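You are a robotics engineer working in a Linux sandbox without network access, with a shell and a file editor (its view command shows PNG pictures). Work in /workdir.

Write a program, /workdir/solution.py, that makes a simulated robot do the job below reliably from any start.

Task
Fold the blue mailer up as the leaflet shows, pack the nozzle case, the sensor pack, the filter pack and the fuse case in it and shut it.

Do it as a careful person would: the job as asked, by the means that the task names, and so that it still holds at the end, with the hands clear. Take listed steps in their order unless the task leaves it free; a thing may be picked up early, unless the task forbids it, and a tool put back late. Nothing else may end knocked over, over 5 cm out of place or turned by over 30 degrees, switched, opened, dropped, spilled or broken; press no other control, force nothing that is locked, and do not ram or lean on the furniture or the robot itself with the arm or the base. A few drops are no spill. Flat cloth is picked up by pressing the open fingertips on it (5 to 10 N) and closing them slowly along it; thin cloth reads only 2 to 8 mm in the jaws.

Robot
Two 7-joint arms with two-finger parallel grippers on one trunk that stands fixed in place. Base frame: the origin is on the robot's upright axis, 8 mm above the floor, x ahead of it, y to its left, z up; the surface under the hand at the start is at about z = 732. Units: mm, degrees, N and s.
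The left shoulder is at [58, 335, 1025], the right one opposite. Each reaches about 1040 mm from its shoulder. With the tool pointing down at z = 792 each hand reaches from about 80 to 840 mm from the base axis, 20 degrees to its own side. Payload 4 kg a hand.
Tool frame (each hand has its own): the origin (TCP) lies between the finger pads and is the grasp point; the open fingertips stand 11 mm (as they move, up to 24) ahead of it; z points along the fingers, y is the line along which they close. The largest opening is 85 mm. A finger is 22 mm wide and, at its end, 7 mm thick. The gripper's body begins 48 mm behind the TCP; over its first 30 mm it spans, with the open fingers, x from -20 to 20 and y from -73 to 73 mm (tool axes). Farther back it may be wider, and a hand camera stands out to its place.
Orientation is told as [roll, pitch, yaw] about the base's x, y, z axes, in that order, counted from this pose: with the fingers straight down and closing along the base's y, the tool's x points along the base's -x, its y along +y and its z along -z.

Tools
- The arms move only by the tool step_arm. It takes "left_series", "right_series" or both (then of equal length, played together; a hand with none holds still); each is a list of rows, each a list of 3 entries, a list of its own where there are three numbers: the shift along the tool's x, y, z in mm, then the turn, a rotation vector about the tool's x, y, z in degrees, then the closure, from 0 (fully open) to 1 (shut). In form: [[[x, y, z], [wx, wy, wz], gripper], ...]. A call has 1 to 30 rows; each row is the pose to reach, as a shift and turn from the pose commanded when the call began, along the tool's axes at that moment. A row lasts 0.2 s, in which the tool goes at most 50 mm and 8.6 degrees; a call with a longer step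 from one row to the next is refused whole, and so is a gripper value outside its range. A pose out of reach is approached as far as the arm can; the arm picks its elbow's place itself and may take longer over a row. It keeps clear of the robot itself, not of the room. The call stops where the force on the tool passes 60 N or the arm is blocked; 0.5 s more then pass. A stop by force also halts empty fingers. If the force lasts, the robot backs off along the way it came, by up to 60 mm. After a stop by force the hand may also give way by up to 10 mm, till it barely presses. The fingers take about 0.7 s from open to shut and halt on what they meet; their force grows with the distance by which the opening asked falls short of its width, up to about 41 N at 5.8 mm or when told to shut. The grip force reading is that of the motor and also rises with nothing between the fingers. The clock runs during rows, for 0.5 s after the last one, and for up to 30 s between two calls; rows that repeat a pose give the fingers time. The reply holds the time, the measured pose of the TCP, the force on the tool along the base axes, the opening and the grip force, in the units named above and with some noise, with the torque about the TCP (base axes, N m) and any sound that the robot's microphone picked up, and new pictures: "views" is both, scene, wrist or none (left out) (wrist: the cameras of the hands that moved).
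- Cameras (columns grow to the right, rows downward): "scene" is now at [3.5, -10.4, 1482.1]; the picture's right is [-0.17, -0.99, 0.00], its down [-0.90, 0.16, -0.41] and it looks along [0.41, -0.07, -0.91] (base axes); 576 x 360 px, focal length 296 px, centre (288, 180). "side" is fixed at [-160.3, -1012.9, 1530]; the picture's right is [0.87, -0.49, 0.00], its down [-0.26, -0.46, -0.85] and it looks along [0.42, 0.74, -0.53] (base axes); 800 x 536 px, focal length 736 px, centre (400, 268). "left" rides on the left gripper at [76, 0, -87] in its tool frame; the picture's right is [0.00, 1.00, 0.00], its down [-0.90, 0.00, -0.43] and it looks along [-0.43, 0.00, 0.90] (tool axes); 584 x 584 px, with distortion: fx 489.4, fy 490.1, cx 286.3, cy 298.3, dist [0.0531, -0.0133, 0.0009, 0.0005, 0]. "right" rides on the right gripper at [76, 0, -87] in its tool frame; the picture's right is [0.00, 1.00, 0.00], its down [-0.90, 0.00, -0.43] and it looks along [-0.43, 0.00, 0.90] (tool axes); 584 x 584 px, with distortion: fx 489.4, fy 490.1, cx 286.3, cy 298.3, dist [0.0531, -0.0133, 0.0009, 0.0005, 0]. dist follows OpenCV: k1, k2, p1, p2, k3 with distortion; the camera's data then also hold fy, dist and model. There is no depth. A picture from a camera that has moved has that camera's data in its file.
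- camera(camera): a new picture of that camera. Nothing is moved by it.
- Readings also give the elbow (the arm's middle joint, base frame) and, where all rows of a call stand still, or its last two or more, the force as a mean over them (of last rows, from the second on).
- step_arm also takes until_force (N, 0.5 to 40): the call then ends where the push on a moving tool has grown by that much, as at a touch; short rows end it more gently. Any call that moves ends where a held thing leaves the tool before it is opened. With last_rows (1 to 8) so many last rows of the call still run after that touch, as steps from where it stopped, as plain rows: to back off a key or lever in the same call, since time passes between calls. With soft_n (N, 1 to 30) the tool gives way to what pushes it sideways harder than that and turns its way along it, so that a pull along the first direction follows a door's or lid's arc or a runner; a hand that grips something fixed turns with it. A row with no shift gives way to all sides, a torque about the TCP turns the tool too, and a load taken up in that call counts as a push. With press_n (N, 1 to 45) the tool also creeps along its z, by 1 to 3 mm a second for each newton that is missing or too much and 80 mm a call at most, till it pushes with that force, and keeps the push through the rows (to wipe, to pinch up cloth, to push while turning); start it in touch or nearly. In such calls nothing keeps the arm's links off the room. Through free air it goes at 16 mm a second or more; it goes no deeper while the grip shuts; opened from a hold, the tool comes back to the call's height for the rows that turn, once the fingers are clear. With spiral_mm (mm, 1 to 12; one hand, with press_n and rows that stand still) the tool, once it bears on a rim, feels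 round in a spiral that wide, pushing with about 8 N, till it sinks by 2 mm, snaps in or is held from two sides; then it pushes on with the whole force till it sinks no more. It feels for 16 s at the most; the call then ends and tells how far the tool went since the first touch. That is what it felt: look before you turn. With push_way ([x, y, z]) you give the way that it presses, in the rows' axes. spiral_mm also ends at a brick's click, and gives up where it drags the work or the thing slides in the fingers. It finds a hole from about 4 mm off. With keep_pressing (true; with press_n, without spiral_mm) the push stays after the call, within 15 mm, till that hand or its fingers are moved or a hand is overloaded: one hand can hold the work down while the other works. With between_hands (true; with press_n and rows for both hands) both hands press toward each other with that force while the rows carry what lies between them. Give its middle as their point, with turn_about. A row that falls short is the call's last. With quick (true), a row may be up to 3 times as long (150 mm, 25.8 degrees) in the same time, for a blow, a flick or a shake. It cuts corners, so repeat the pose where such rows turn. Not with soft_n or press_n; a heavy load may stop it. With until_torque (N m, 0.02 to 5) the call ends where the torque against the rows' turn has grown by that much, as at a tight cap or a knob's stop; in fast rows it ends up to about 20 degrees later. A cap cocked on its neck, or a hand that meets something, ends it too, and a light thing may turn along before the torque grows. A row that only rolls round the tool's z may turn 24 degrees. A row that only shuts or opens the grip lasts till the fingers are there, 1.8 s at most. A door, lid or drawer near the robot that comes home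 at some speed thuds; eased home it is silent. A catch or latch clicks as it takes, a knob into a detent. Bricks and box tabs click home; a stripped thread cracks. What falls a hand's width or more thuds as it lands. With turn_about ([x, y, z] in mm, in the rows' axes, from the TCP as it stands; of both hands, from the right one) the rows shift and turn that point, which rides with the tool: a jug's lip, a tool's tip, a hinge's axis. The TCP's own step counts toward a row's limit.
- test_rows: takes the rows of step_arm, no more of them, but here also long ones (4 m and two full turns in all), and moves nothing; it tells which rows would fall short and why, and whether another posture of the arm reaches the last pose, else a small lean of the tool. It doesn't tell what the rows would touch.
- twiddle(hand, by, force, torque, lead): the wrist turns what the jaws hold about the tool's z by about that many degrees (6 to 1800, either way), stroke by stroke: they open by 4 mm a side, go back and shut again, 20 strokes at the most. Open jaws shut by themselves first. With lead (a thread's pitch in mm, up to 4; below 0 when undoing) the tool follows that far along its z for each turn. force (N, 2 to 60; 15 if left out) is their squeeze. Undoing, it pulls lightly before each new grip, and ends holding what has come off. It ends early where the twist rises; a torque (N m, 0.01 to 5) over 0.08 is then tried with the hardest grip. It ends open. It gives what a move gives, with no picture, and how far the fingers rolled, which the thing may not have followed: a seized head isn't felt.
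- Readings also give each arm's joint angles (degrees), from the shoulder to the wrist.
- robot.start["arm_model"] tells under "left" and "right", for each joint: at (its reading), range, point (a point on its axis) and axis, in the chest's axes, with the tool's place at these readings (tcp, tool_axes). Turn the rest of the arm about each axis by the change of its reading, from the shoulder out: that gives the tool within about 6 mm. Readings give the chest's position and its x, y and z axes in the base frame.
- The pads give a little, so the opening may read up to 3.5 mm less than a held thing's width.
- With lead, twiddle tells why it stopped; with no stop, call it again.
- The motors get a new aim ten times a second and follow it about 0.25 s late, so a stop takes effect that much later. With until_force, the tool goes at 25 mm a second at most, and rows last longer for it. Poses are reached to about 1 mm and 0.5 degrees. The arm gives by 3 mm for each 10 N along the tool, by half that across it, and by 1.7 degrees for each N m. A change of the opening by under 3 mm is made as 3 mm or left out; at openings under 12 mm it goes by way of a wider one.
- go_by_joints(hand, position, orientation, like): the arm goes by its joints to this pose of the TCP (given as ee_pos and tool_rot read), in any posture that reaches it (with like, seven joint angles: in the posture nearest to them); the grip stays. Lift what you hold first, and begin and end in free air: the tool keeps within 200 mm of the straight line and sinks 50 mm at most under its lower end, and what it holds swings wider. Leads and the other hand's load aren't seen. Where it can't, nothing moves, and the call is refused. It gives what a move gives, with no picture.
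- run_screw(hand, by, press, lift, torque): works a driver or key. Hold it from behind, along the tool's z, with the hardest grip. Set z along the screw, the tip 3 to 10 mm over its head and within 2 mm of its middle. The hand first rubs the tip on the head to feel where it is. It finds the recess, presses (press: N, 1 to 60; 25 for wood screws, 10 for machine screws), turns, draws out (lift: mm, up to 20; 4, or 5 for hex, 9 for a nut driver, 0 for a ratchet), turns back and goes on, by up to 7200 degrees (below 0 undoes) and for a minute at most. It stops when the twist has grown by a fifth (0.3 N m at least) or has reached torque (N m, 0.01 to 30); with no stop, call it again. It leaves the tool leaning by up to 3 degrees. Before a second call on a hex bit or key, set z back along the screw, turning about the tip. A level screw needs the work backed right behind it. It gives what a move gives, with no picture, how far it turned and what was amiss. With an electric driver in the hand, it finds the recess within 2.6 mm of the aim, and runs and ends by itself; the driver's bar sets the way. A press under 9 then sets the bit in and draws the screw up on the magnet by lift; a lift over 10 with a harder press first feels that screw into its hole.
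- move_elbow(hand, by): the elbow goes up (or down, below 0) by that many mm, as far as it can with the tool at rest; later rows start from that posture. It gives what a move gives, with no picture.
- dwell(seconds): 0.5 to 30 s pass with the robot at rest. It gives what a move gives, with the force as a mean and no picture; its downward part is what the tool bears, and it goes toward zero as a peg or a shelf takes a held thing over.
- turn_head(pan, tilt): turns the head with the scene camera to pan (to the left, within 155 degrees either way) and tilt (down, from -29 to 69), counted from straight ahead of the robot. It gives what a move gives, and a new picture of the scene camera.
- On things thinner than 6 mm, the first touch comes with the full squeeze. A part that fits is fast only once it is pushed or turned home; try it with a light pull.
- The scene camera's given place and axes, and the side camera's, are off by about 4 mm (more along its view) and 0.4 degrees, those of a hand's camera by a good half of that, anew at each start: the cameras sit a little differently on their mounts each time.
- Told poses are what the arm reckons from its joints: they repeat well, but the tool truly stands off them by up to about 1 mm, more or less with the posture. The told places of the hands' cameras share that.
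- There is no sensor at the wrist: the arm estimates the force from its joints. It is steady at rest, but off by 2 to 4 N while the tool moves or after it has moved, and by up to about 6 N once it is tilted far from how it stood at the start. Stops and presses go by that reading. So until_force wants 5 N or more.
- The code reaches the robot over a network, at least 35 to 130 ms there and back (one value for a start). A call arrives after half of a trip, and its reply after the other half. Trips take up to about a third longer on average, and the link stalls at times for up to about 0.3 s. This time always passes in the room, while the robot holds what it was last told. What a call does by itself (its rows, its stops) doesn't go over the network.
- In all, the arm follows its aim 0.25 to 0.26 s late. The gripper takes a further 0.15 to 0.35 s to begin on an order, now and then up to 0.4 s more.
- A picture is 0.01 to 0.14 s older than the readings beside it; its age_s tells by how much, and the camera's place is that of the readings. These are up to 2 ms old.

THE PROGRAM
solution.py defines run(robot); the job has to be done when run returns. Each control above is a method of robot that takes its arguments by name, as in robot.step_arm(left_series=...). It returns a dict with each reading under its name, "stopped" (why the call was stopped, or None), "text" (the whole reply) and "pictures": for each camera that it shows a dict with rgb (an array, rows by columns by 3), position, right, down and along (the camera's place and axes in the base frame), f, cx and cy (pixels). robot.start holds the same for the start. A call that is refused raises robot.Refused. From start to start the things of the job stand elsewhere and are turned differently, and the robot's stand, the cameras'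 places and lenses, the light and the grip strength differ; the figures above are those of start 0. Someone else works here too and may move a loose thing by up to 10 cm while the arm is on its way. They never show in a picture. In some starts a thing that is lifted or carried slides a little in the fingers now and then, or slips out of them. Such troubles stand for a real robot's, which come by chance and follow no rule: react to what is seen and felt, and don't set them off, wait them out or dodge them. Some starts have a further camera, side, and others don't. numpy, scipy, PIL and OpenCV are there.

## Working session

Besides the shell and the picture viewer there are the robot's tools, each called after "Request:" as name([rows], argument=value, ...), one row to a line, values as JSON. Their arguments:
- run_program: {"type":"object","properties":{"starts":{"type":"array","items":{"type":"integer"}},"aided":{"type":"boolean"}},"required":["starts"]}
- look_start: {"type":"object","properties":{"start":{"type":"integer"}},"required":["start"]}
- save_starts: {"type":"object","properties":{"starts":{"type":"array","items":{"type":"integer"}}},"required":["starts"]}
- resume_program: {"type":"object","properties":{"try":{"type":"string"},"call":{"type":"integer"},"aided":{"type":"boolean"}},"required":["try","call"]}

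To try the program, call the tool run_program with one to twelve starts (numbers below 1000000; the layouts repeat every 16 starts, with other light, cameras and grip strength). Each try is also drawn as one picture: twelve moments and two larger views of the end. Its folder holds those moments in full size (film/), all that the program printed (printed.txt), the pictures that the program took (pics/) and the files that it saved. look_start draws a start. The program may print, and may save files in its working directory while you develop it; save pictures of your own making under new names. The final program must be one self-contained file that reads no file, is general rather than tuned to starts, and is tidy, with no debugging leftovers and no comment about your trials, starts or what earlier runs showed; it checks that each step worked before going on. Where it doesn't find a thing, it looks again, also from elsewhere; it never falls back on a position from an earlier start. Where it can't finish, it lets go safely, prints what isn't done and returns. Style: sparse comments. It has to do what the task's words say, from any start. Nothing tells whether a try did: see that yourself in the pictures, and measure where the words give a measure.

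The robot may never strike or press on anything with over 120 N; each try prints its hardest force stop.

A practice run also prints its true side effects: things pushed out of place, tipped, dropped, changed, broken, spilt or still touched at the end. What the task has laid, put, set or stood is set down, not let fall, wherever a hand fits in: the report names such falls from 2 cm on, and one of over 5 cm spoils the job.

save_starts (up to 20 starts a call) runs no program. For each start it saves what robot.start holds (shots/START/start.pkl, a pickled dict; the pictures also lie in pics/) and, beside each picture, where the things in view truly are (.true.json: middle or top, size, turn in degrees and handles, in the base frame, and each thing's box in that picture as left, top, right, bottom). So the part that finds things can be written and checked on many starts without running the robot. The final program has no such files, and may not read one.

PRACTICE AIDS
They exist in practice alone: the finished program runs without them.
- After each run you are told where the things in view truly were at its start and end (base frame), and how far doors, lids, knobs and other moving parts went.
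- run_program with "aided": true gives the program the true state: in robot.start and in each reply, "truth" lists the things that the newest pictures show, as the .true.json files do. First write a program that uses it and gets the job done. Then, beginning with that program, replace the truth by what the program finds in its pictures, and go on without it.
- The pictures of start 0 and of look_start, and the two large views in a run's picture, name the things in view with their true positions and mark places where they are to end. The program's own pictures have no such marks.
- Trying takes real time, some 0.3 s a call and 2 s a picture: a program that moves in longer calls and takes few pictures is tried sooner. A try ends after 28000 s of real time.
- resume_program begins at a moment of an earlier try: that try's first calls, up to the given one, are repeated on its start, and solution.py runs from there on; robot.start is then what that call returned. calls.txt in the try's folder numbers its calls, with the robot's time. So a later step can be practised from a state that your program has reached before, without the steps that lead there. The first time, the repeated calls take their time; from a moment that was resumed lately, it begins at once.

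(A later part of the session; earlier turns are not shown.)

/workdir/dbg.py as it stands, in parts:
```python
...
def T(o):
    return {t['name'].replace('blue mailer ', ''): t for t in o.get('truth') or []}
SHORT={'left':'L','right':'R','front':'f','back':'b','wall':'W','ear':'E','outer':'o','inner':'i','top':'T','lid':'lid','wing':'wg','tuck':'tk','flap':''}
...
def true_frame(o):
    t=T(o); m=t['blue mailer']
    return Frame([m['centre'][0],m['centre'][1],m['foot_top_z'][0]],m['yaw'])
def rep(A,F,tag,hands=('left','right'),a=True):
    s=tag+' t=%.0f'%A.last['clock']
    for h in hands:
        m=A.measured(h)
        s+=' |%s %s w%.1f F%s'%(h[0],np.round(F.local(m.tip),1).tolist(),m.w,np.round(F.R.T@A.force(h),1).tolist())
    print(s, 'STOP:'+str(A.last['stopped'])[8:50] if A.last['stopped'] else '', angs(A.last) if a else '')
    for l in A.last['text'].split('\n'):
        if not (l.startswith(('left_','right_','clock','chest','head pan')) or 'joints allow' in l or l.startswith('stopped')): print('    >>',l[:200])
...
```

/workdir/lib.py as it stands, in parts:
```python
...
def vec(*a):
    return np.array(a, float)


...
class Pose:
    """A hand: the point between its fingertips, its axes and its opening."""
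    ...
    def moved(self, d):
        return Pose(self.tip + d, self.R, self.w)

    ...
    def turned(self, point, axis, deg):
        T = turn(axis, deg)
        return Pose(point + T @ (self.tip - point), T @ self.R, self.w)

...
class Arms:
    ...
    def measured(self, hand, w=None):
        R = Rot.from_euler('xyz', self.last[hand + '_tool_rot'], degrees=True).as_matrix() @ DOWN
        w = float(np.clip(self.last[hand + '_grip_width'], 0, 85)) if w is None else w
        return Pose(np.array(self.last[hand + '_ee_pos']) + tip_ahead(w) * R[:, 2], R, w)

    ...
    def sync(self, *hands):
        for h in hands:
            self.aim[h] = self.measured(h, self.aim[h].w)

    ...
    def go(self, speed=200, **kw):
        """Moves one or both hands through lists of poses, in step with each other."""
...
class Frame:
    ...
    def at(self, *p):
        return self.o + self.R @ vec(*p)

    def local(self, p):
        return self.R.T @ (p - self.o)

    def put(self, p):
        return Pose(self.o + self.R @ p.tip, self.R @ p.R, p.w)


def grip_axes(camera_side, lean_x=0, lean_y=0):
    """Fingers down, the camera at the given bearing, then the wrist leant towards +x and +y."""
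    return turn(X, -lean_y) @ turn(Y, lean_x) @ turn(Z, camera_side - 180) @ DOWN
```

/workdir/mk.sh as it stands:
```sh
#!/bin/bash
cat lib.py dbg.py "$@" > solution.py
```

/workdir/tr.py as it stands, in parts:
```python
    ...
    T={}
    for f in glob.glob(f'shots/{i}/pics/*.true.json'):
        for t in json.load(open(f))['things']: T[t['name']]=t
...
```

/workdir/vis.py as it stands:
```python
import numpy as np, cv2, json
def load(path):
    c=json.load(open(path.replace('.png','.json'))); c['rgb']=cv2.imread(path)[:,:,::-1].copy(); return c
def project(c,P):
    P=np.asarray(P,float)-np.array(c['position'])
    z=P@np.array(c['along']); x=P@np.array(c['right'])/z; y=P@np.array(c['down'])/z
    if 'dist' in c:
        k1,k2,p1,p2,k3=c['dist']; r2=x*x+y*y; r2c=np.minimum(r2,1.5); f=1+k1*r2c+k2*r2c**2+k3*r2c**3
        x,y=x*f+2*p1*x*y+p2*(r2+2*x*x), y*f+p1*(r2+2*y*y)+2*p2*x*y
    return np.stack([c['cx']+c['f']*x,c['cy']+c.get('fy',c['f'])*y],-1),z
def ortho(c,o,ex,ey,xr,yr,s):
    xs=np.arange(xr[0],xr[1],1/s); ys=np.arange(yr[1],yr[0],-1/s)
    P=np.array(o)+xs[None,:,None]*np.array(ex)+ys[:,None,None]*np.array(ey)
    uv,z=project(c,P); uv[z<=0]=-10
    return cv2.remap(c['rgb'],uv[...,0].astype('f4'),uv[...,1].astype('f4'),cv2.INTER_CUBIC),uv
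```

View /workdir/v/scenes0.png

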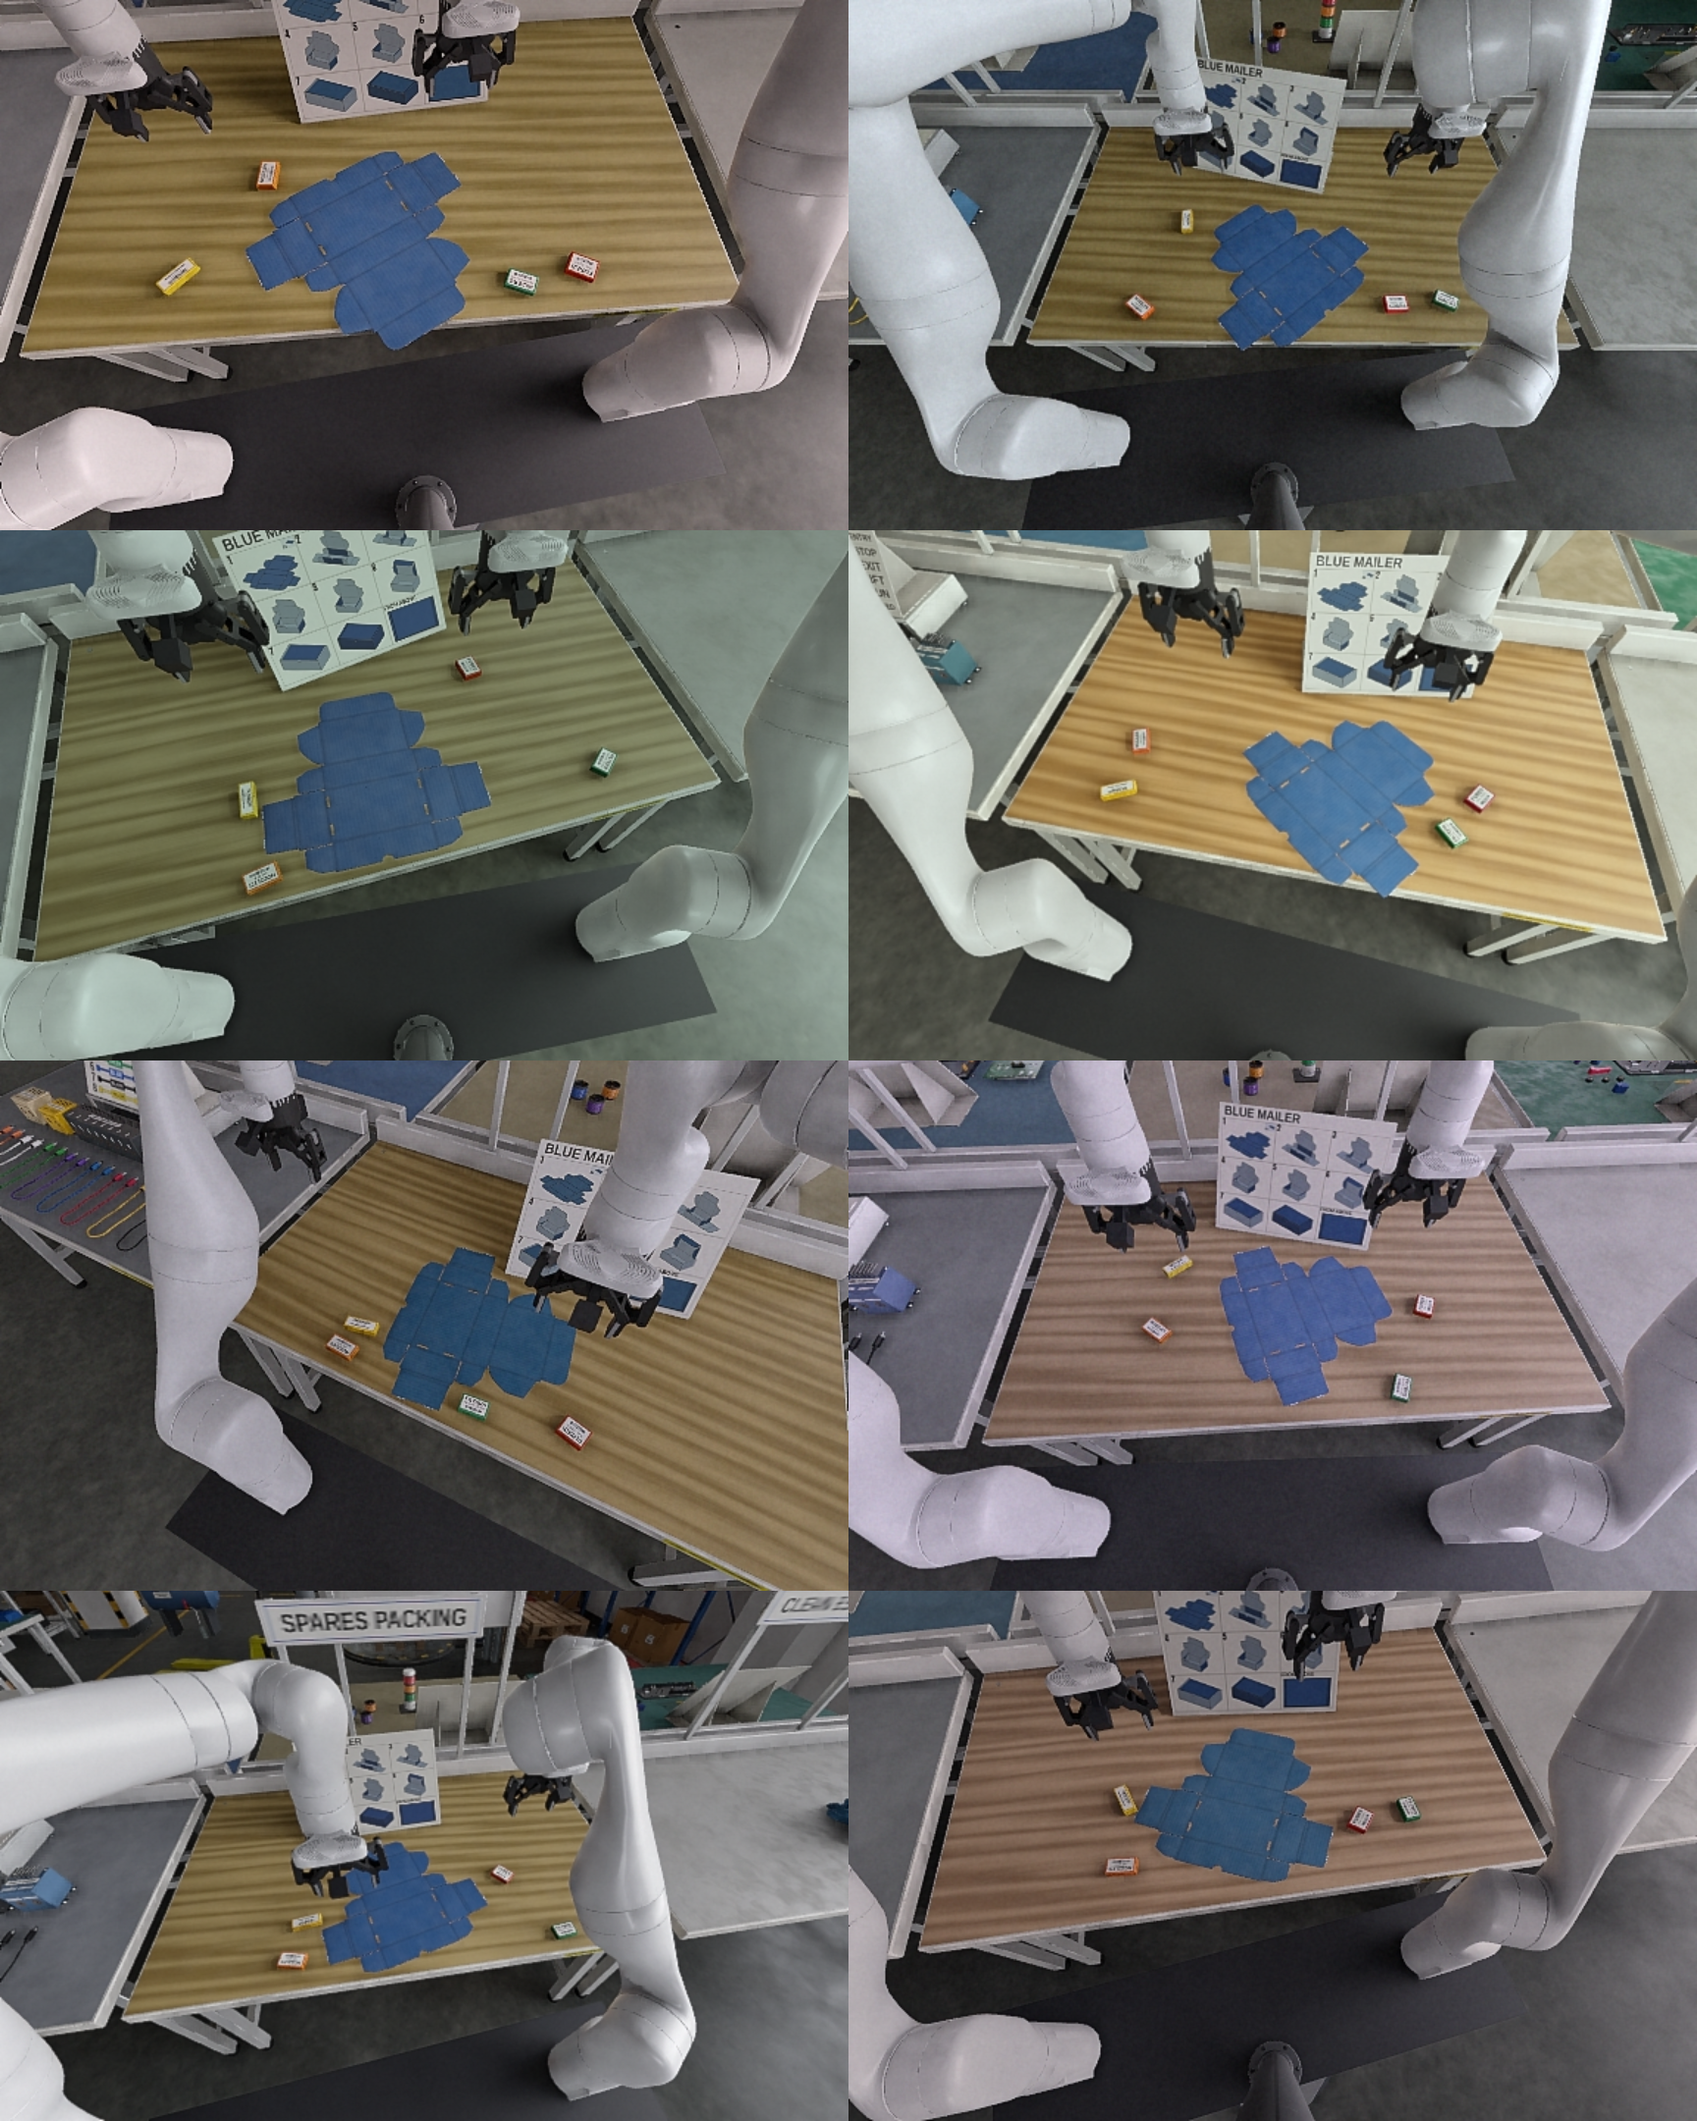

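View /workdir/v/scenes1.png

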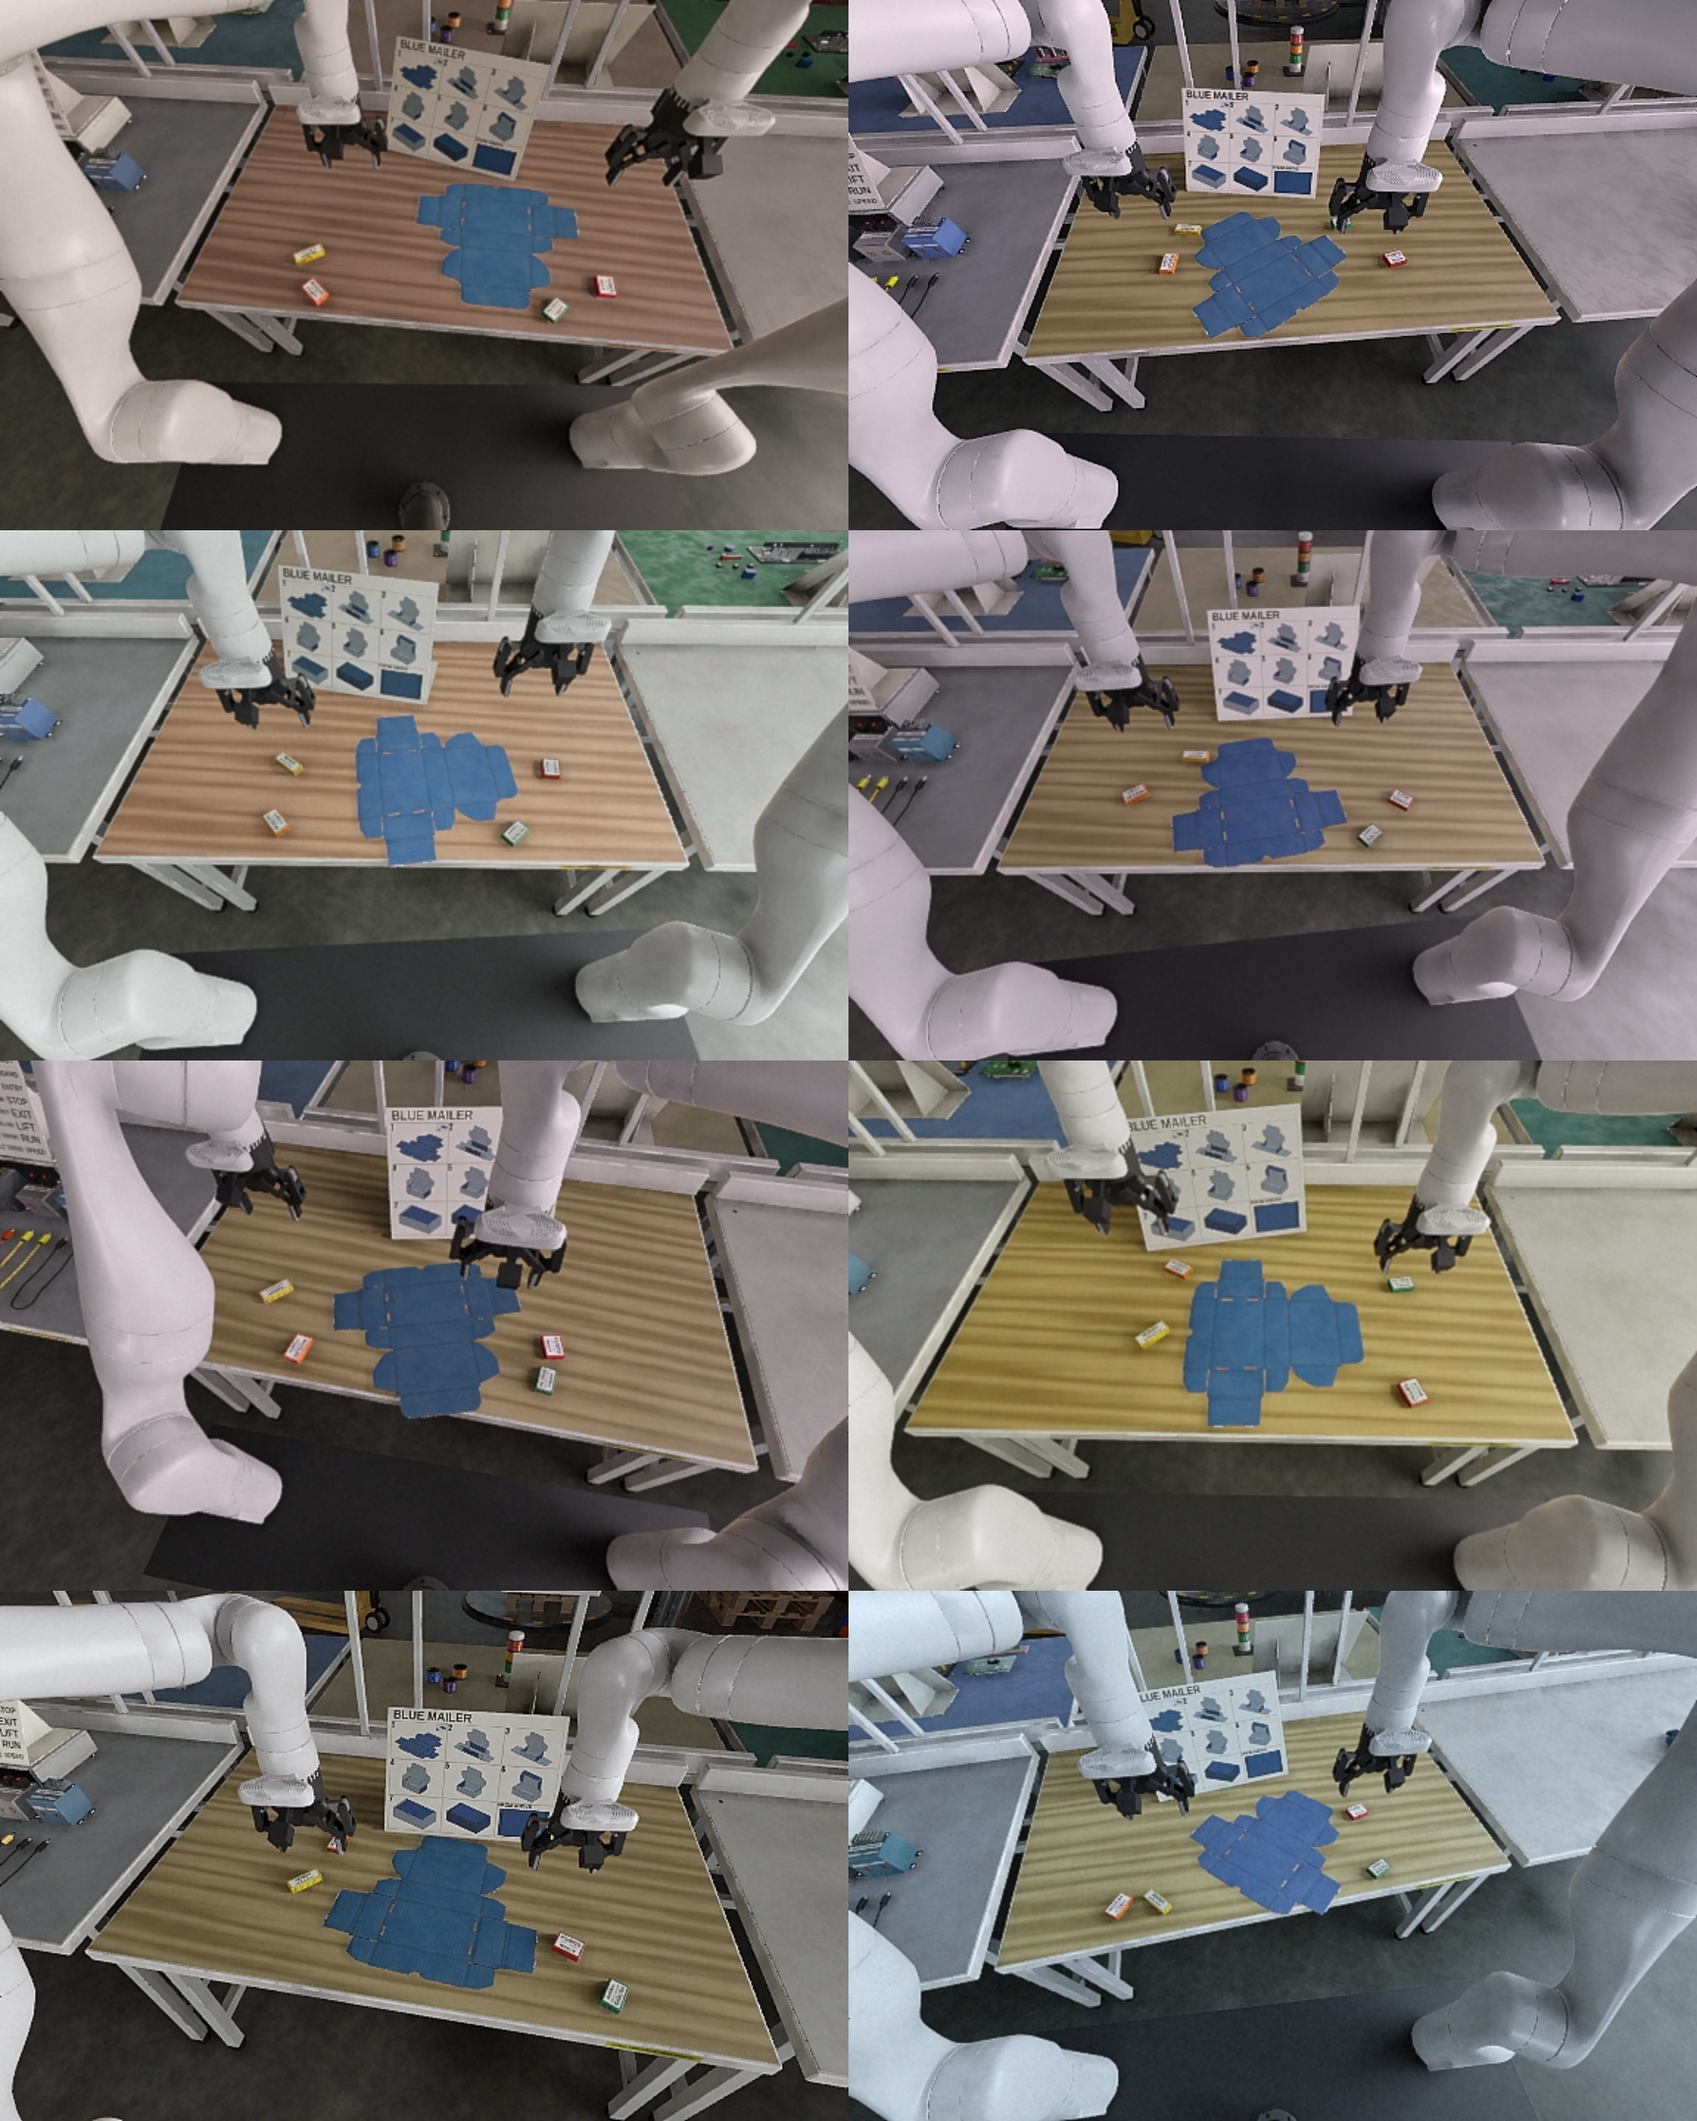

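```bash
cd /workdir
cat > o16.py <<'E'
from vis import *
import glob
ims=[]
for i in range(16):
    c=load(f'shots/{i}/pics/000_scene.png')
    T={}
    for f in glob.glob(f'shots/{i}/pics/*.true.json'):
        for t in json.load(open(f))['things']: T[t['name']]=t
    z=T['blue mailer']['foot_top_z'][0]
    im,_=ortho(c,[0,0,z],[0,-1,0],[1,0,0],(-700,700),(100,1050),0.3)
    im=np.ascontiguousarray(im[:,:,::-1])
    for x in range(200,1050,200):
        v=int((1050-x)*.3); cv2.line(im,(0,v),(420,v),(0,0,255),1); cv2.putText(im,str(x),(0,v-2),0,.35,(0,255,255))
    for y in range(-600,700,200):
        u=int((y+700)*.3); cv2.line(im,(u,0),(u,300),(0,0,255) if y else (255,255,255),1)
    cv2.putText(im,str(i),(380,20),0,.7,(0,255,255),2)
    ims.append(im)
cv2.imwrite('v/o16.png',np.vstack([np.hstack(ims[i:i+4]) for i in range(0,16,4)]))
E
python3 o16.py
```

```text
(no output)
```

View /workdir/v/o16.png

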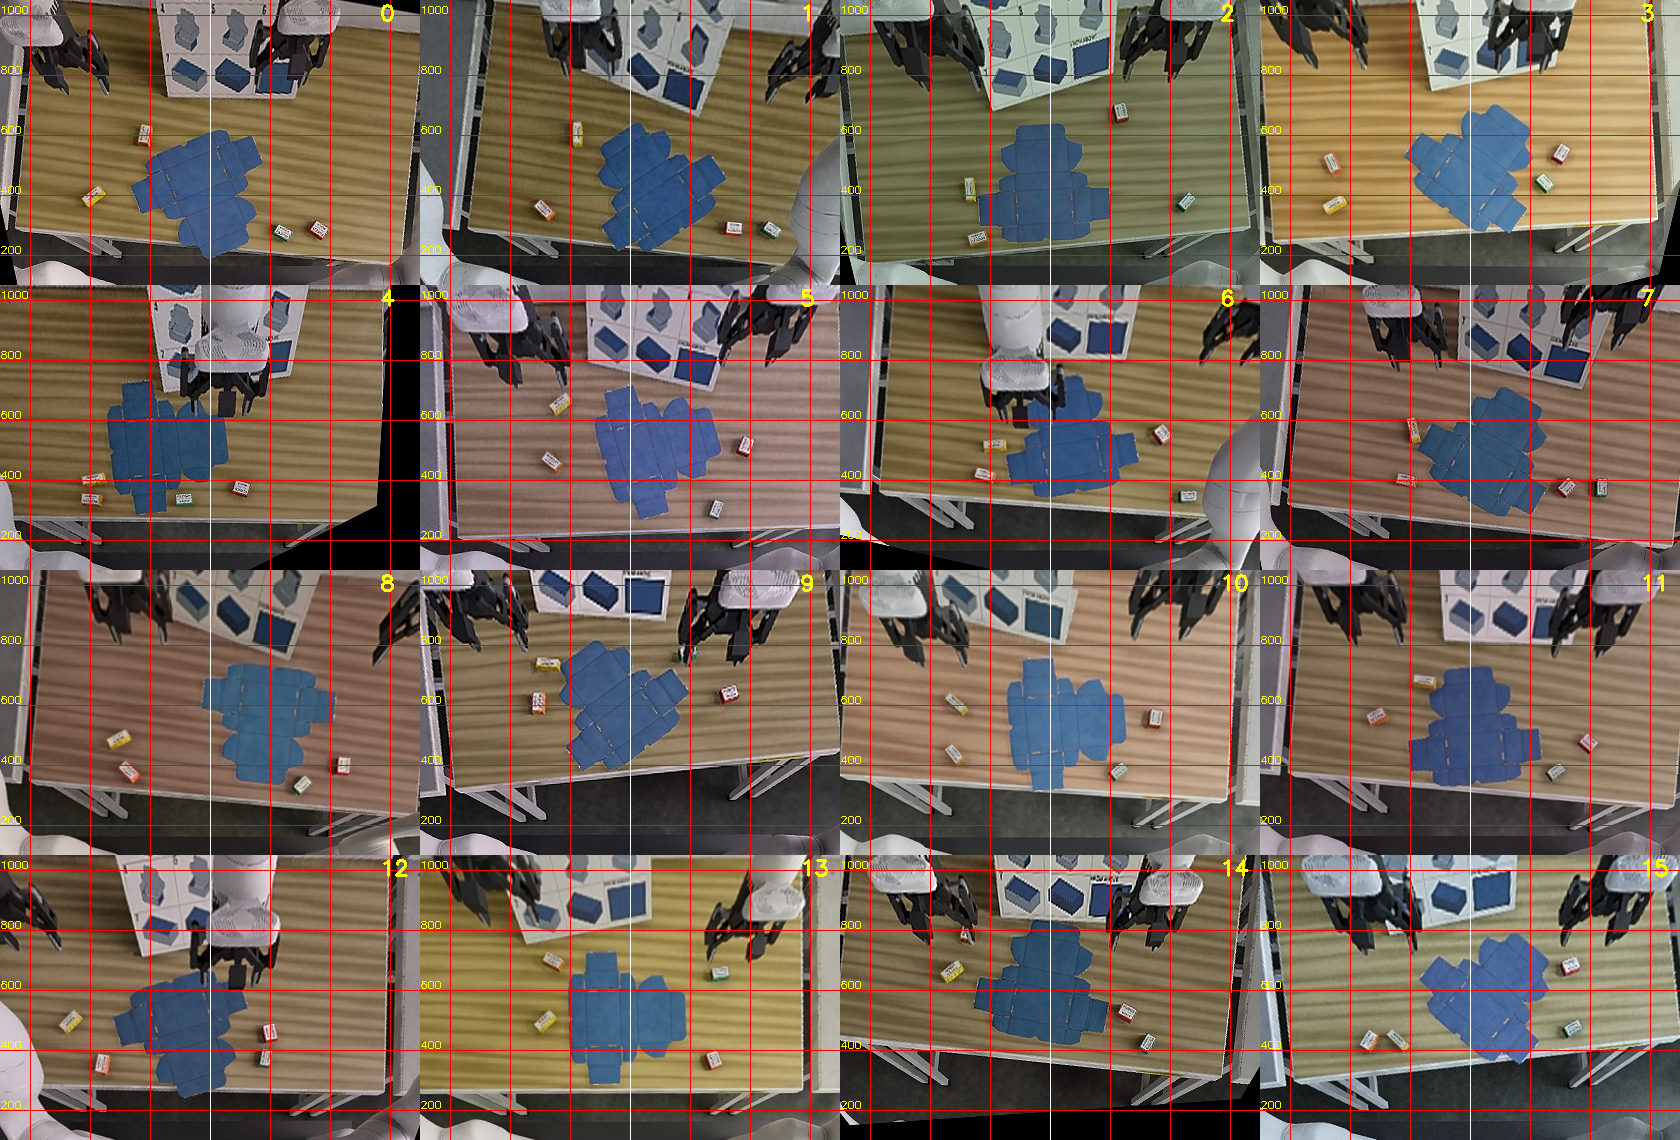

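```bash
cd /workdir && ls shots/10/pics && cat >> dbg.py <<'E'

PIV={'left outer wall':(-98,0),'right outer wall':(98,0),'front wall':(0,-56.5),'back wall':(0,56.5)}
def fine_frame(o,z):
    t=T(o); m=t['blue mailer']
    ys=[]
    for n,v in t.items():
        if n in ('left outer wall','right outer wall','left inner wall','right inner wall','left wall top','right wall top'):
            s=-1 if n.startswith('left') else 1
            ys.append(np.degrees(np.arctan2(v['axis'][1]*-s,v['axis'][0]*-s))-90)
    ys=[m['yaw']]+[(y-m['yaw']+180)%360-180+m['yaw'] for y in ys[:1]]
    return Frame([m['centre'][0],m['centre'][1],z],np.mean(ys))
def now(A,n): return T(A.last).get(n,{}).get('now',np.nan)
E
cat > fold.py <<'E'

def cosd(a): return np.cos(np.radians(a))
def sind(a): return np.sin(np.radians(a))


class Crease:
    """A hinge through point; its panel runs along out when flat and folds towards up."""

    def __init__(self, point, out, up=Z):
        self.p, self.u, self.v = np.array(point, float), np.array(out, float), np.array(up, float)

    def along(self, a):
        return cosd(a) * self.u + sind(a) * self.v

    def behind(self, a):
        return self.along(a - 90)

    def finger(self, corner, slope):
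        """Shut fingers that rise at slope from their leading corner, with the camera behind them."""
        x, z = self.behind(slope), -self.along(slope)
        return Pose(corner + 11 * x, np.array([x, np.cross(z, x), z]).T, 0)

    def face(self, a, r):
        return self.p + r * self.along(a) + 1.3 * self.behind(a)
E
cat > e2.py <<'E'

def hold(A,F,hand,p,n=30):
    A.go(**{hand:F.put(p.moved(Z*6))})
    A.go(**{hand:[F.put(p.moved(Z*6))]*8},press_n=n,keep_pressing=True,push_way=(A.aim[hand].R.T@-Z).tolist())
    A.sync(hand)
def run(robot):
    A=Arms(robot); z=T(robot.start)['blue mailer']['foot_top_z'][0]; F=fine_frame(robot.start,z)
    print({k:(v.get('pivot'),v.get('axis')) for k,v in T(robot.start).items() if 'pivot' in v}, F.yaw)
    p=Pose([0,45,0],grip_axes(90),85)
    A.go(right=F.put(p.moved(Z*120)),left=F.put(Pose([35,-220,150],grip_axes(-90),0)))
    A.go(right=F.put(p.moved(Z*6)))
    A.go(right=[F.put(p.moved(Z*6))]*8,press_n=8,keep_pressing=True); A.sync('right'); rep(A,F,'pressed',('right',))
    p=Pose(F.local(A.aim['right'].tip),p.R,85)
    for G in (Frame([445,100,z],F.yaw),Frame([445,100,z],F.yaw+20),Frame([445,100,z],-180)):
        A.go(speed=80,right=G.put(p),press_n=8,keep_pressing=True); rep(A,G,'slid',('right',)); print(A.last['right_ft_torque'])
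    A.sync('right'); A.go(right=A.aim['right'].moved(Z*30))
    F=fine_frame(A.last,z)
    hold(A,F,'right',Pose([35,25,0],grip_axes(90,0,25),85)); rep(A,F,'hold',('right',))
    C=Crease([35,-56.5,1.3],-Y); L=57
    A.go(left=[F.put(C.finger(vec(35,-119,100),90)),F.put(C.finger(vec(35,-119,6),90))])
    A.go(speed=10,left=F.put(C.finger(vec(35,-119,-6),90)),until_force=5); rep(A,F,'touch',('left',))
    z0=F.local(A.measured('left',0).tip)[2]
    A.go(speed=15,left=[F.put(C.finger(vec(35,-113.5+3,z0-.3),90))]*3); rep(A,F,'preload',('left',))
    def edge(a):
        pre=np.interp(a,[0,25,50],[3,3,0]); s=np.interp(a,[0,40,70],[0,1,12]); psi=np.interp(a,[0,40,70],[90,90,70])
        c=C.face(a,L-pre)+Z*z0 if a<=70 else C.face(a,45)+Z*z0
        if a<=70: c=c-s*C.along(psi)
        return F.put(C.finger(c,psi))
    a0=0
    for a1 in (6,12,24,48,72,96,120,144):
        A.go(speed=40,left=[edge(a) for a in range(a0+3,a1+1,3)]); a0=a1; rep(A,F,'a%d'%a1,('left',))
    A.go(speed=80,left=[edge(a) for a in range(141,70,-6)]); rep(A,F,'back',('left',))
    A.go(left=A.aim['left'].moved(F.R@vec(0,-40,60))); rep(A,F,'off',('left',))
E
./mk.sh fold.py e2.py
```

```text
000_left.json
000_left.png
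000_left.true.json
000_right.json
000_right.png
000_right.true.json
000_scene.json
000_scene.png
000_scene.true.json
000_side.json
000_side.png
000_side.true.json
```

Request:
run_program(starts=[10], aided=true)

```text
start 10: the program ran to its end; ended at 47 s after 23 calls; force stops 0; side effects: spares mailer is still touched; picture: runs/017_start10/film.png
truly, at the start (base frame, mm): blue mailer middle [538.0, 18.0, 741.0], turned -175.0 degrees; nozzle case middle [432.0, 307.0, 748.0], turned 39.0 degrees; blue mailer inside top [538.0, 14.0, 743.0], turned -175.0 degrees; sensor pack middle [598.0, 303.0, 748.0], turned -131.0 degrees; filter pack middle [379.0, -230.0, 748.0], turned 130.0 degrees; fuse case middle [552.0, -352.0, 748.0], turned 171.0 degrees; blue mailer front wall middle [531.0, 102.0, 741.0], turned to 0.0 degrees (shut 90.0, open 0.0); blue mailer right front ear middle [412.0, 92.0, 741.0], turned to -0.0 degrees (shut 90.0, open 0.0); blue mailer tuck flap middle [557.0, -229.0, 741.0], turned to -0.0 degrees (shut 90.0, open 0.0); blue mailer right lid wing middle [444.0, -159.0, 741.0], turned to 0.0 degrees (shut 90.0, open 0.0); blue mailer lid middle [551.0, -150.0, 741.0], turned to -0.0 degrees (shut 90.0, open 0.0); blue mailer left front ear middle [651.0, 111.0, 741.0], turned to -0.0 degrees (shut 90.0, open 0.0); blue mailer back wall middle [545.0, -67.0, 741.0], turned to -0.0 degrees (shut 90.0, open 0.0); blue mailer right outer wall middle [411.0, 8.0, 741.0], turned to -0.0 degrees (shut 90.0, open 0.0); blue mailer right back ear middle [425.0, -75.0, 741.0], turned to 0.0 degrees (shut 90.0, open 0.0); blue mailer left lid wing middle [659.0, -142.0, 741.0], turned to 0.0 degrees (shut 90.0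, open 0.0)
truly, at the end (base frame, mm): blue mailer middle [475.0, 77.0, 741.0], turned -175.0 degrees; nozzle case middle [432.0, 307.0, 748.0], turned 39.0 degrees; blue mailer inside top [475.0, 73.0, 743.0], turned -175.0 degrees; sensor pack middle [598.0, 303.0, 748.0], turned -131.0 degrees; filter pack middle [379.0, -230.0, 748.0], turned 130.0 degrees; fuse case middle [552.0, -352.0, 748.0], turned 171.0 degrees; blue mailer back wall middle [483.0, -8.0, 741.0], turned to 0.0 degrees (shut 90.0, open 0.0); blue mailer right outer wall middle [349.0, 65.0, 741.0], turned to 0.0 degrees (shut 90.0, open 0.0); blue mailer right back ear middle [364.0, -18.0, 741.0], turned to 0.0 degrees (shut 90.0, open 0.0); blue mailer front wall middle [467.0, 161.0, 742.0], turned to 0.6 degrees (shut 90.0, open 0.0); blue mailer right wall top middle [317.0, 62.0, 741.0], turned to -0.0 degrees (shut 90.0, open 0.0); blue mailer right front ear middle [348.0, 149.0, 742.0], turned to 0.0 degrees (shut 90.0, open 0.0); blue mailer lid middle [491.0, -91.0, 741.0], turned to -0.0 degrees (shut 90.0, open 0.0); blue mailer right inner wall middle [286.0, 59.0, 741.0], turned to -0.0 degrees (shut 90.0, open 0.0); blue mailer right lid wing middle [383.0, -102.0, 741.0], turned to 0.0 degrees (shut 90.0, open 0.0); blue mailer left back ear middle [602.0, 5.0, 741.0], turned to 0.1 degrees (shut 90.0, open 0.0)
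truly, parts that move: blue mailer front wall turns from 90 (shut) to 0 (open) degrees: 0 at the start, 0 to 3.9 on the way, 0.6 at the end; blue mailer right front ear turns from 90 (shut) to 0 (open) degrees: -0 at the start, -0 to -0 on the way, 0 at the end; blue mailer tuck flap turns from 90 (shut) to 0 (open) degrees: -0 at the start, -0 to -0 on the way, -0 at the end; blue mailer right lid wing turns from 90 (shut) to 0 (open) degrees: 0 at the start, 0 to 0 on the way, 0 at the end; blue mailer lid turns from 90 (shut) to 0 (open) degrees: -0 at the start, -0 to -0 on the way, -0 at the end; blue mailer left front ear turns from 90 (shut) to 0 (open) degrees: -0 at the start, -0 to -0 on the way, 0 at the end; blue mailer back wall turns from 90 (shut) to 0 (open) degrees: -0 at the start, -0 to -0 on the way, 0 at the end; blue mailer right outer wall turns from 90 (shut) to 0 (open) degrees: -0 at the start, -0 to -0 on the way, 0 at the end
{'front wall': ([533.0, 74.0, 741.0], [1.0, 0.08, 0.0]), 'right front ear': ([436.0, 96.0, 741.0], [-0.08, 1.0, 0.0]), 'tuck flap': ([555.0, -204.0, 741.0], [-1.0, -0.08, 0.0]), 'right lid wing': ([464.0, -155.0, 741.0], [-0.08, 1.0, 0.0]), 'lid': ([547.0, -95.0, 741.0], [-1.0, -0.08, 0.0]), 'left front ear': ([626.0, 111.0, 741.0], [0.08, -1.0, 0.0]), 'back wall': ([542.0, -38.0, 741.0], [-1.0, -0.08, 0.0]), 'right outer wall': ([440.0, 10.0, 741.0], [-0.08, 1.0, 0.0]), 'right back ear': ([450.0, -75.0, 741.0], [-0.08, 1.0, 0.0]), 'left lid wing': ([638.0, -141.0, 741.0], [0.08, -1.0, 0.0])} -175.21303937004956
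pressed t=13 |r [-0.1, 45.2, 2.6] w85.0 F[0.6, 1.6, 7.5]   M[538.0, 18.0, 741.0] y-175 t0
slid t=15 |r [-3.5, 46.0, 1.5] w85.0 F[-1.6, 3.3, 9.1]   M[478.0, 83.0, 741.0] y-175 t0
[0.14, -0.41, -0.17]
slid t=16 |r [0.0, 43.1, 2.3] w85.0 F[2.9, -0.6, 7.2]   M[481.0, 82.0, 741.0] y-174 t0
[0.02, -0.18, -0.32]
slid t=18 |r [-3.0, 43.2, 1.8] w85.0 F[-3.4, -0.4, 7.3]   M[476.0, 77.0, 741.0] y-175 t0
[0.22, 0.09, 0.16]
hold t=22 |r [35.9, 23.7, 6.0] w85.0 F[3.6, 2.9, 31.4]   M[475.0, 77.0, 741.0] y-175 t0
touch t=26 |l [35.6, -129.7, -0.7] w0.0 F[-0.5, 0.1, -0.1] STOP:in row 6 (left hand): the force on the too  M[475.0, 77.0, 741.0] y-175 t0
preload t=28 |l [35.1, -125.5, -0.6] w0.0 F[0.7, -5.3, 3.3]   M[475.0, 77.0, 741.0] y-175 t0
a6 t=28 |l [35.0, -125.0, 3.2] w0.0 F[-0.7, -5.4, -1.7]  fW=4 M[475.0, 77.0, 741.0] y-175 t0
a12 t=30 |l [35.0, -120.9, 10.4] w0.0 F[-0.4, 0.8, -1.5]   M[475.0, 77.0, 741.0] y-175 t0
a24 t=31 |l [35.2, -117.8, 20.8] w0.0 F[-0.2, -0.3, -0.7]   M[475.0, 77.0, 741.0] y-175 t0
a48 t=33 |l [34.7, -106.5, 37.3] w0.0 F[0.5, 0.4, 0.2]   M[475.0, 77.0, 741.0] y-175 t0
a72 t=35 |l [34.8, -82.1, 39.2] w0.0 F[1.2, 0.8, 0.0]   M[475.0, 77.0, 741.0] y-175 t0
a96 t=38 |l [35.0, -63.7, 41.3] w0.0 F[0.7, 0.8, 1.1]   M[475.0, 77.0, 741.0] y-175 t0
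a120 t=40 |l [34.9, -45.4, 36.0] w0.0 F[1.3, -0.4, 0.1]   M[475.0, 77.0, 741.0] y-175 t0
a144 t=42 |l [35.5, -30.6, 24.0] w0.0 F[1.1, -0.5, 1.5]   M[475.0, 77.0, 741.0] y-175 t0
back t=45 |l [35.7, -79.5, 39.3] w0.0 F[0.1, 0.8, 0.2]   M[475.0, 77.0, 741.0] y-175 t0
off t=47 |l [34.1, -120.0, 99.2] w0.0 F[1.1, 0.7, 0.1]   M[475.0, 77.0, 741.0] y-175 t0
```

```bash
cd /workdir && cat > e3.py <<'E'

def run(robot):
    A=Arms(robot); z=T(robot.start)['blue mailer']['foot_top_z'][0]; F=fine_frame(robot.start,z)
    p=Pose([0,0,0],grip_axes(90),85)
    A.go(right=F.put(p.moved(Z*120)),left=F.put(Pose([35,-220,150],grip_axes(-90),0)))
    for depth,d,sp in ((1,(-40,30),30),(-4,(-40,30),30),(1,(30,0),100),(1,(-30,0),100)):
        F=fine_frame(A.last,z)
        A.go(right=F.put(p.moved(Z*12)))
        A.go(speed=20,right=[F.put(p.moved(Z*depth))]*2); rep(A,F,'down',('right',))
        G=Frame(F.o+vec(*d,0),F.yaw)
        A.go(speed=sp,right=G.put(p.moved(Z*depth))); rep(A,G,'slid to %s'%G.o,('right',))
        A.go(right=G.put(p.moved(Z*20)))
    l=Pose([0,-85,0],grip_axes(-90,0,-10),0); r=Pose([0,190,0],grip_axes(90,0,10),0)
    for depth,da in ((-1,15),(-4,-15)):
        F=fine_frame(A.last,z)
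        A.go(left=F.put(l.moved(Z*30)),right=F.put(r.moved(Z*30)))
        A.go(speed=30,left=[F.put(l.moved(Z*depth))]*2,right=[F.put(r.moved(Z*depth))]*2); rep(A,F,'down')
        c=F.at(0,55,0)
        A.go(speed=30,left=[A.aim['left'].turned(c,Z,da*k/5) for k in range(1,6)],right=[A.aim['right'].turned(c,Z,da*k/5) for k in range(1,6)])
        rep(A,F,'turn %d'%da)
        A.go(left=A.aim['left'].moved(Z*30),right=A.aim['right'].moved(Z*30))
E
./mk.sh fold.py e3.py
```

```text
(no output)
```

Request:
run_program(starts=[10], aided=true)

```text
start 10: the program ran to its end; ended at 44 s after 26 calls; force stops 0; side effects: none; picture: runs/018_start10/film.png
truly, at the start (base frame, mm): blue mailer middle [538.0, 18.0, 741.0], turned -175.0 degrees; nozzle case middle [432.0, 307.0, 748.0], turned 39.0 degrees; blue mailer inside top [538.0, 14.0, 743.0], turned -175.0 degrees; sensor pack middle [598.0, 303.0, 748.0], turned -131.0 degrees; filter pack middle [379.0, -230.0, 748.0], turned 130.0 degrees; fuse case middle [552.0, -352.0, 748.0], turned 171.0 degrees; blue mailer front wall middle [531.0, 102.0, 741.0], turned to 0.0 degrees (shut 90.0, open 0.0); blue mailer right front ear middle [412.0, 92.0, 741.0], turned to -0.0 degrees (shut 90.0, open 0.0); blue mailer tuck flap middle [557.0, -229.0, 741.0], turned to -0.0 degrees (shut 90.0, open 0.0); blue mailer right lid wing middle [444.0, -159.0, 741.0], turned to 0.0 degrees (shut 90.0, open 0.0); blue mailer lid middle [551.0, -150.0, 741.0], turned to -0.0 degrees (shut 90.0, open 0.0); blue mailer left front ear middle [651.0, 111.0, 741.0], turned to -0.0 degrees (shut 90.0, open 0.0); blue mailer back wall middle [545.0, -67.0, 741.0], turned to -0.0 degrees (shut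 90.0, open 0.0); blue mailer right outer wall middle [411.0, 8.0, 741.0], turned to -0.0 degrees (shut 90.0, open 0.0); blue mailer right back ear middle [425.0, -75.0, 741.0], turned to 0.0 degrees (shut 90.0, open 0.0); blue mailer left lid wing middle [659.0, -142.0, 741.0], turned to 0.0 degrees (shut 90.0, open 0.0)
truly, at the end (base frame, mm): blue mailer middle [490.0, 68.0, 741.0], turned -173.0 degrees; nozzle case middle [432.0, 307.0, 748.0], turned 39.0 degrees; blue mailer inside top [491.0, 64.0, 743.0], turned -173.0 degrees; sensor pack middle [598.0, 303.0, 748.0], turned -131.0 degrees; filter pack middle [379.0, -230.0, 748.0], turned 130.0 degrees; fuse case middle [552.0, -352.0, 748.0], turned 171.0 degrees; blue mailer front wall middle [480.0, 152.0, 741.0], turned to 0.0 degrees (shut 90.0, open 0.0); blue mailer lid middle [510.0, -99.0, 741.0], turned to 0.0 degrees (shut 90.0, open 0.0); blue mailer tuck flap middle [519.0, -179.0, 741.0], turned to 0.0 degrees (shut 90.0, open 0.0); blue mailer right lid wing middle [403.0, -113.0, 741.0], turned to 0.1 degrees (shut 90.0, open 0.0); blue mailer left front ear middle [599.0, 165.0, 741.0], turned to 0.0 degrees (shut 90.0, open 0.0); blue mailer back wall middle [500.0, -17.0, 741.0], turned to -0.0 degrees (shut 90.0, open 0.0); blue mailer left lid wing middle [617.0, -88.0, 741.0], turned to 0.1 degrees (shut 90.0, open 0.0); blue mailer right front ear middle [361.0, 137.0, 741.0], turned to 0.0 degrees (shut 90.0, open 0.0); blue mailer left outer wall middle [616.0, 83.0, 741.0], turned to 0.0 degrees (shut 90.0, open 0.0); blue mailer right back ear middle [381.0, -29.0, 741.0], turned to 0.0 degrees (shut 90.0, open 0.0)
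truly, parts that move: blue mailer front wall turns from 90 (shut) to 0 (open) degrees: 0 at the start, 0 to 0 on the way, 0 at the end; blue mailer right front ear turns from 90 (shut) to 0 (open) degrees: -0 at the start, -0 to -0 on the way, 0 at the end; blue mailer tuck flap turns from 90 (shut) to 0 (open) degrees: -0 at the start, -0 to -0 on the way, 0 at the end; blue mailer right lid wing turns from 90 (shut) to 0 (open) degrees: 0 at the start, 0 to 0.1 on the way, 0.1 at the end; blue mailer lid turns from 90 (shut) to 0 (open) degrees: -0 at the start, -0 to -0 on the way, 0 at the end; blue mailer left front ear turns from 90 (shut) to 0 (open) degrees: -0 at the start, -0 to -0 on the way, 0 at the end; blue mailer back wall turns from 90 (shut) to 0 (open) degrees: -0 at the start, -0 to -0 on the way, -0 at the end; blue mailer right outer wall turns from 90 (shut) to 0 (open) degrees: -0 at the start, -0 to -0 on the way, 0 at the end
down t=12 |r [0.1, 0.0, 2.3] w85.0 F[-0.6, 0.9, 3.3]   M[538.0, 18.0, 741.0] y-175 t0
slid to [498.  48. 740.] t=14 |r [-0.3, 0.0, 2.4] w85.0 F[-1.1, 0.6, 3.0]   M[515.0, 39.0, 741.0] y-174 t0
down t=18 |r [0.2, -0.5, 2.3] w85.0 F[2.8, 0.4, 9.7]   M[515.0, 39.0, 741.0] y-174 t0
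slid to [475.  69. 740.] t=20 |r [-4.1, 0.7, 1.9] w85.0 F[-2.2, 2.5, 10.3]   M[486.0, 66.0, 741.0] y-174 t0
down t=24 |r [-0.2, -0.1, 2.4] w85.0 F[0.0, 0.2, 3.8]   M[485.0, 66.0, 741.0] y-174 t0
slid to [515.  66. 740.] t=25 |r [0.5, -0.7, 2.3] w85.0 F[1.5, 0.3, 4.3]   M[498.0, 67.0, 741.0] y-174 t0
down t=28 |r [0.3, -0.1, 2.6] w85.0 F[1.3, 0.4, 3.0]   M[498.0, 67.0, 741.0] y-174 t0
slid to [468.  67. 740.] t=29 |r [-0.4, -0.6, 2.4] w85.0 F[-1.7, 1.3, 3.1]   M[486.0, 67.0, 741.0] y-174 t0
down t=34 |l [-0.3, -84.5, 3.8] w0.0 F[3.0, -1.2, 11.0] |r [0.0, 189.0, 3.8] w0.0 F[1.6, 0.9, 9.1]   M[486.0, 67.0, 741.0] y-174 t0
turn 15 t=36 |l [31.4, -80.5, 4.0] w0.0 F[-5.4, -1.0, 8.5] |r [-33.0, 184.8, 3.8] w0.0 F[4.1, 2.4, 12.5]   M[480.0, 67.0, 741.0] y-164 t0
down t=41 |l [-0.1, -85.2, 3.8] w0.0 F[4.1, -2.0, 17.6] |r [0.2, 190.0, 3.9] w0.0 F[4.0, 1.6, 16.3]   M[480.0, 67.0, 741.0] y-164 t0
turn -15 t=43 |l [-32.7, -79.8, 3.4] w0.0 F[8.5, -1.9, 19.2] |r [27.3, 187.4, 4.2] w0.0 F[-6.6, 3.2, 13.1]   M[491.0, 68.0, 741.0] y-173 t0
```

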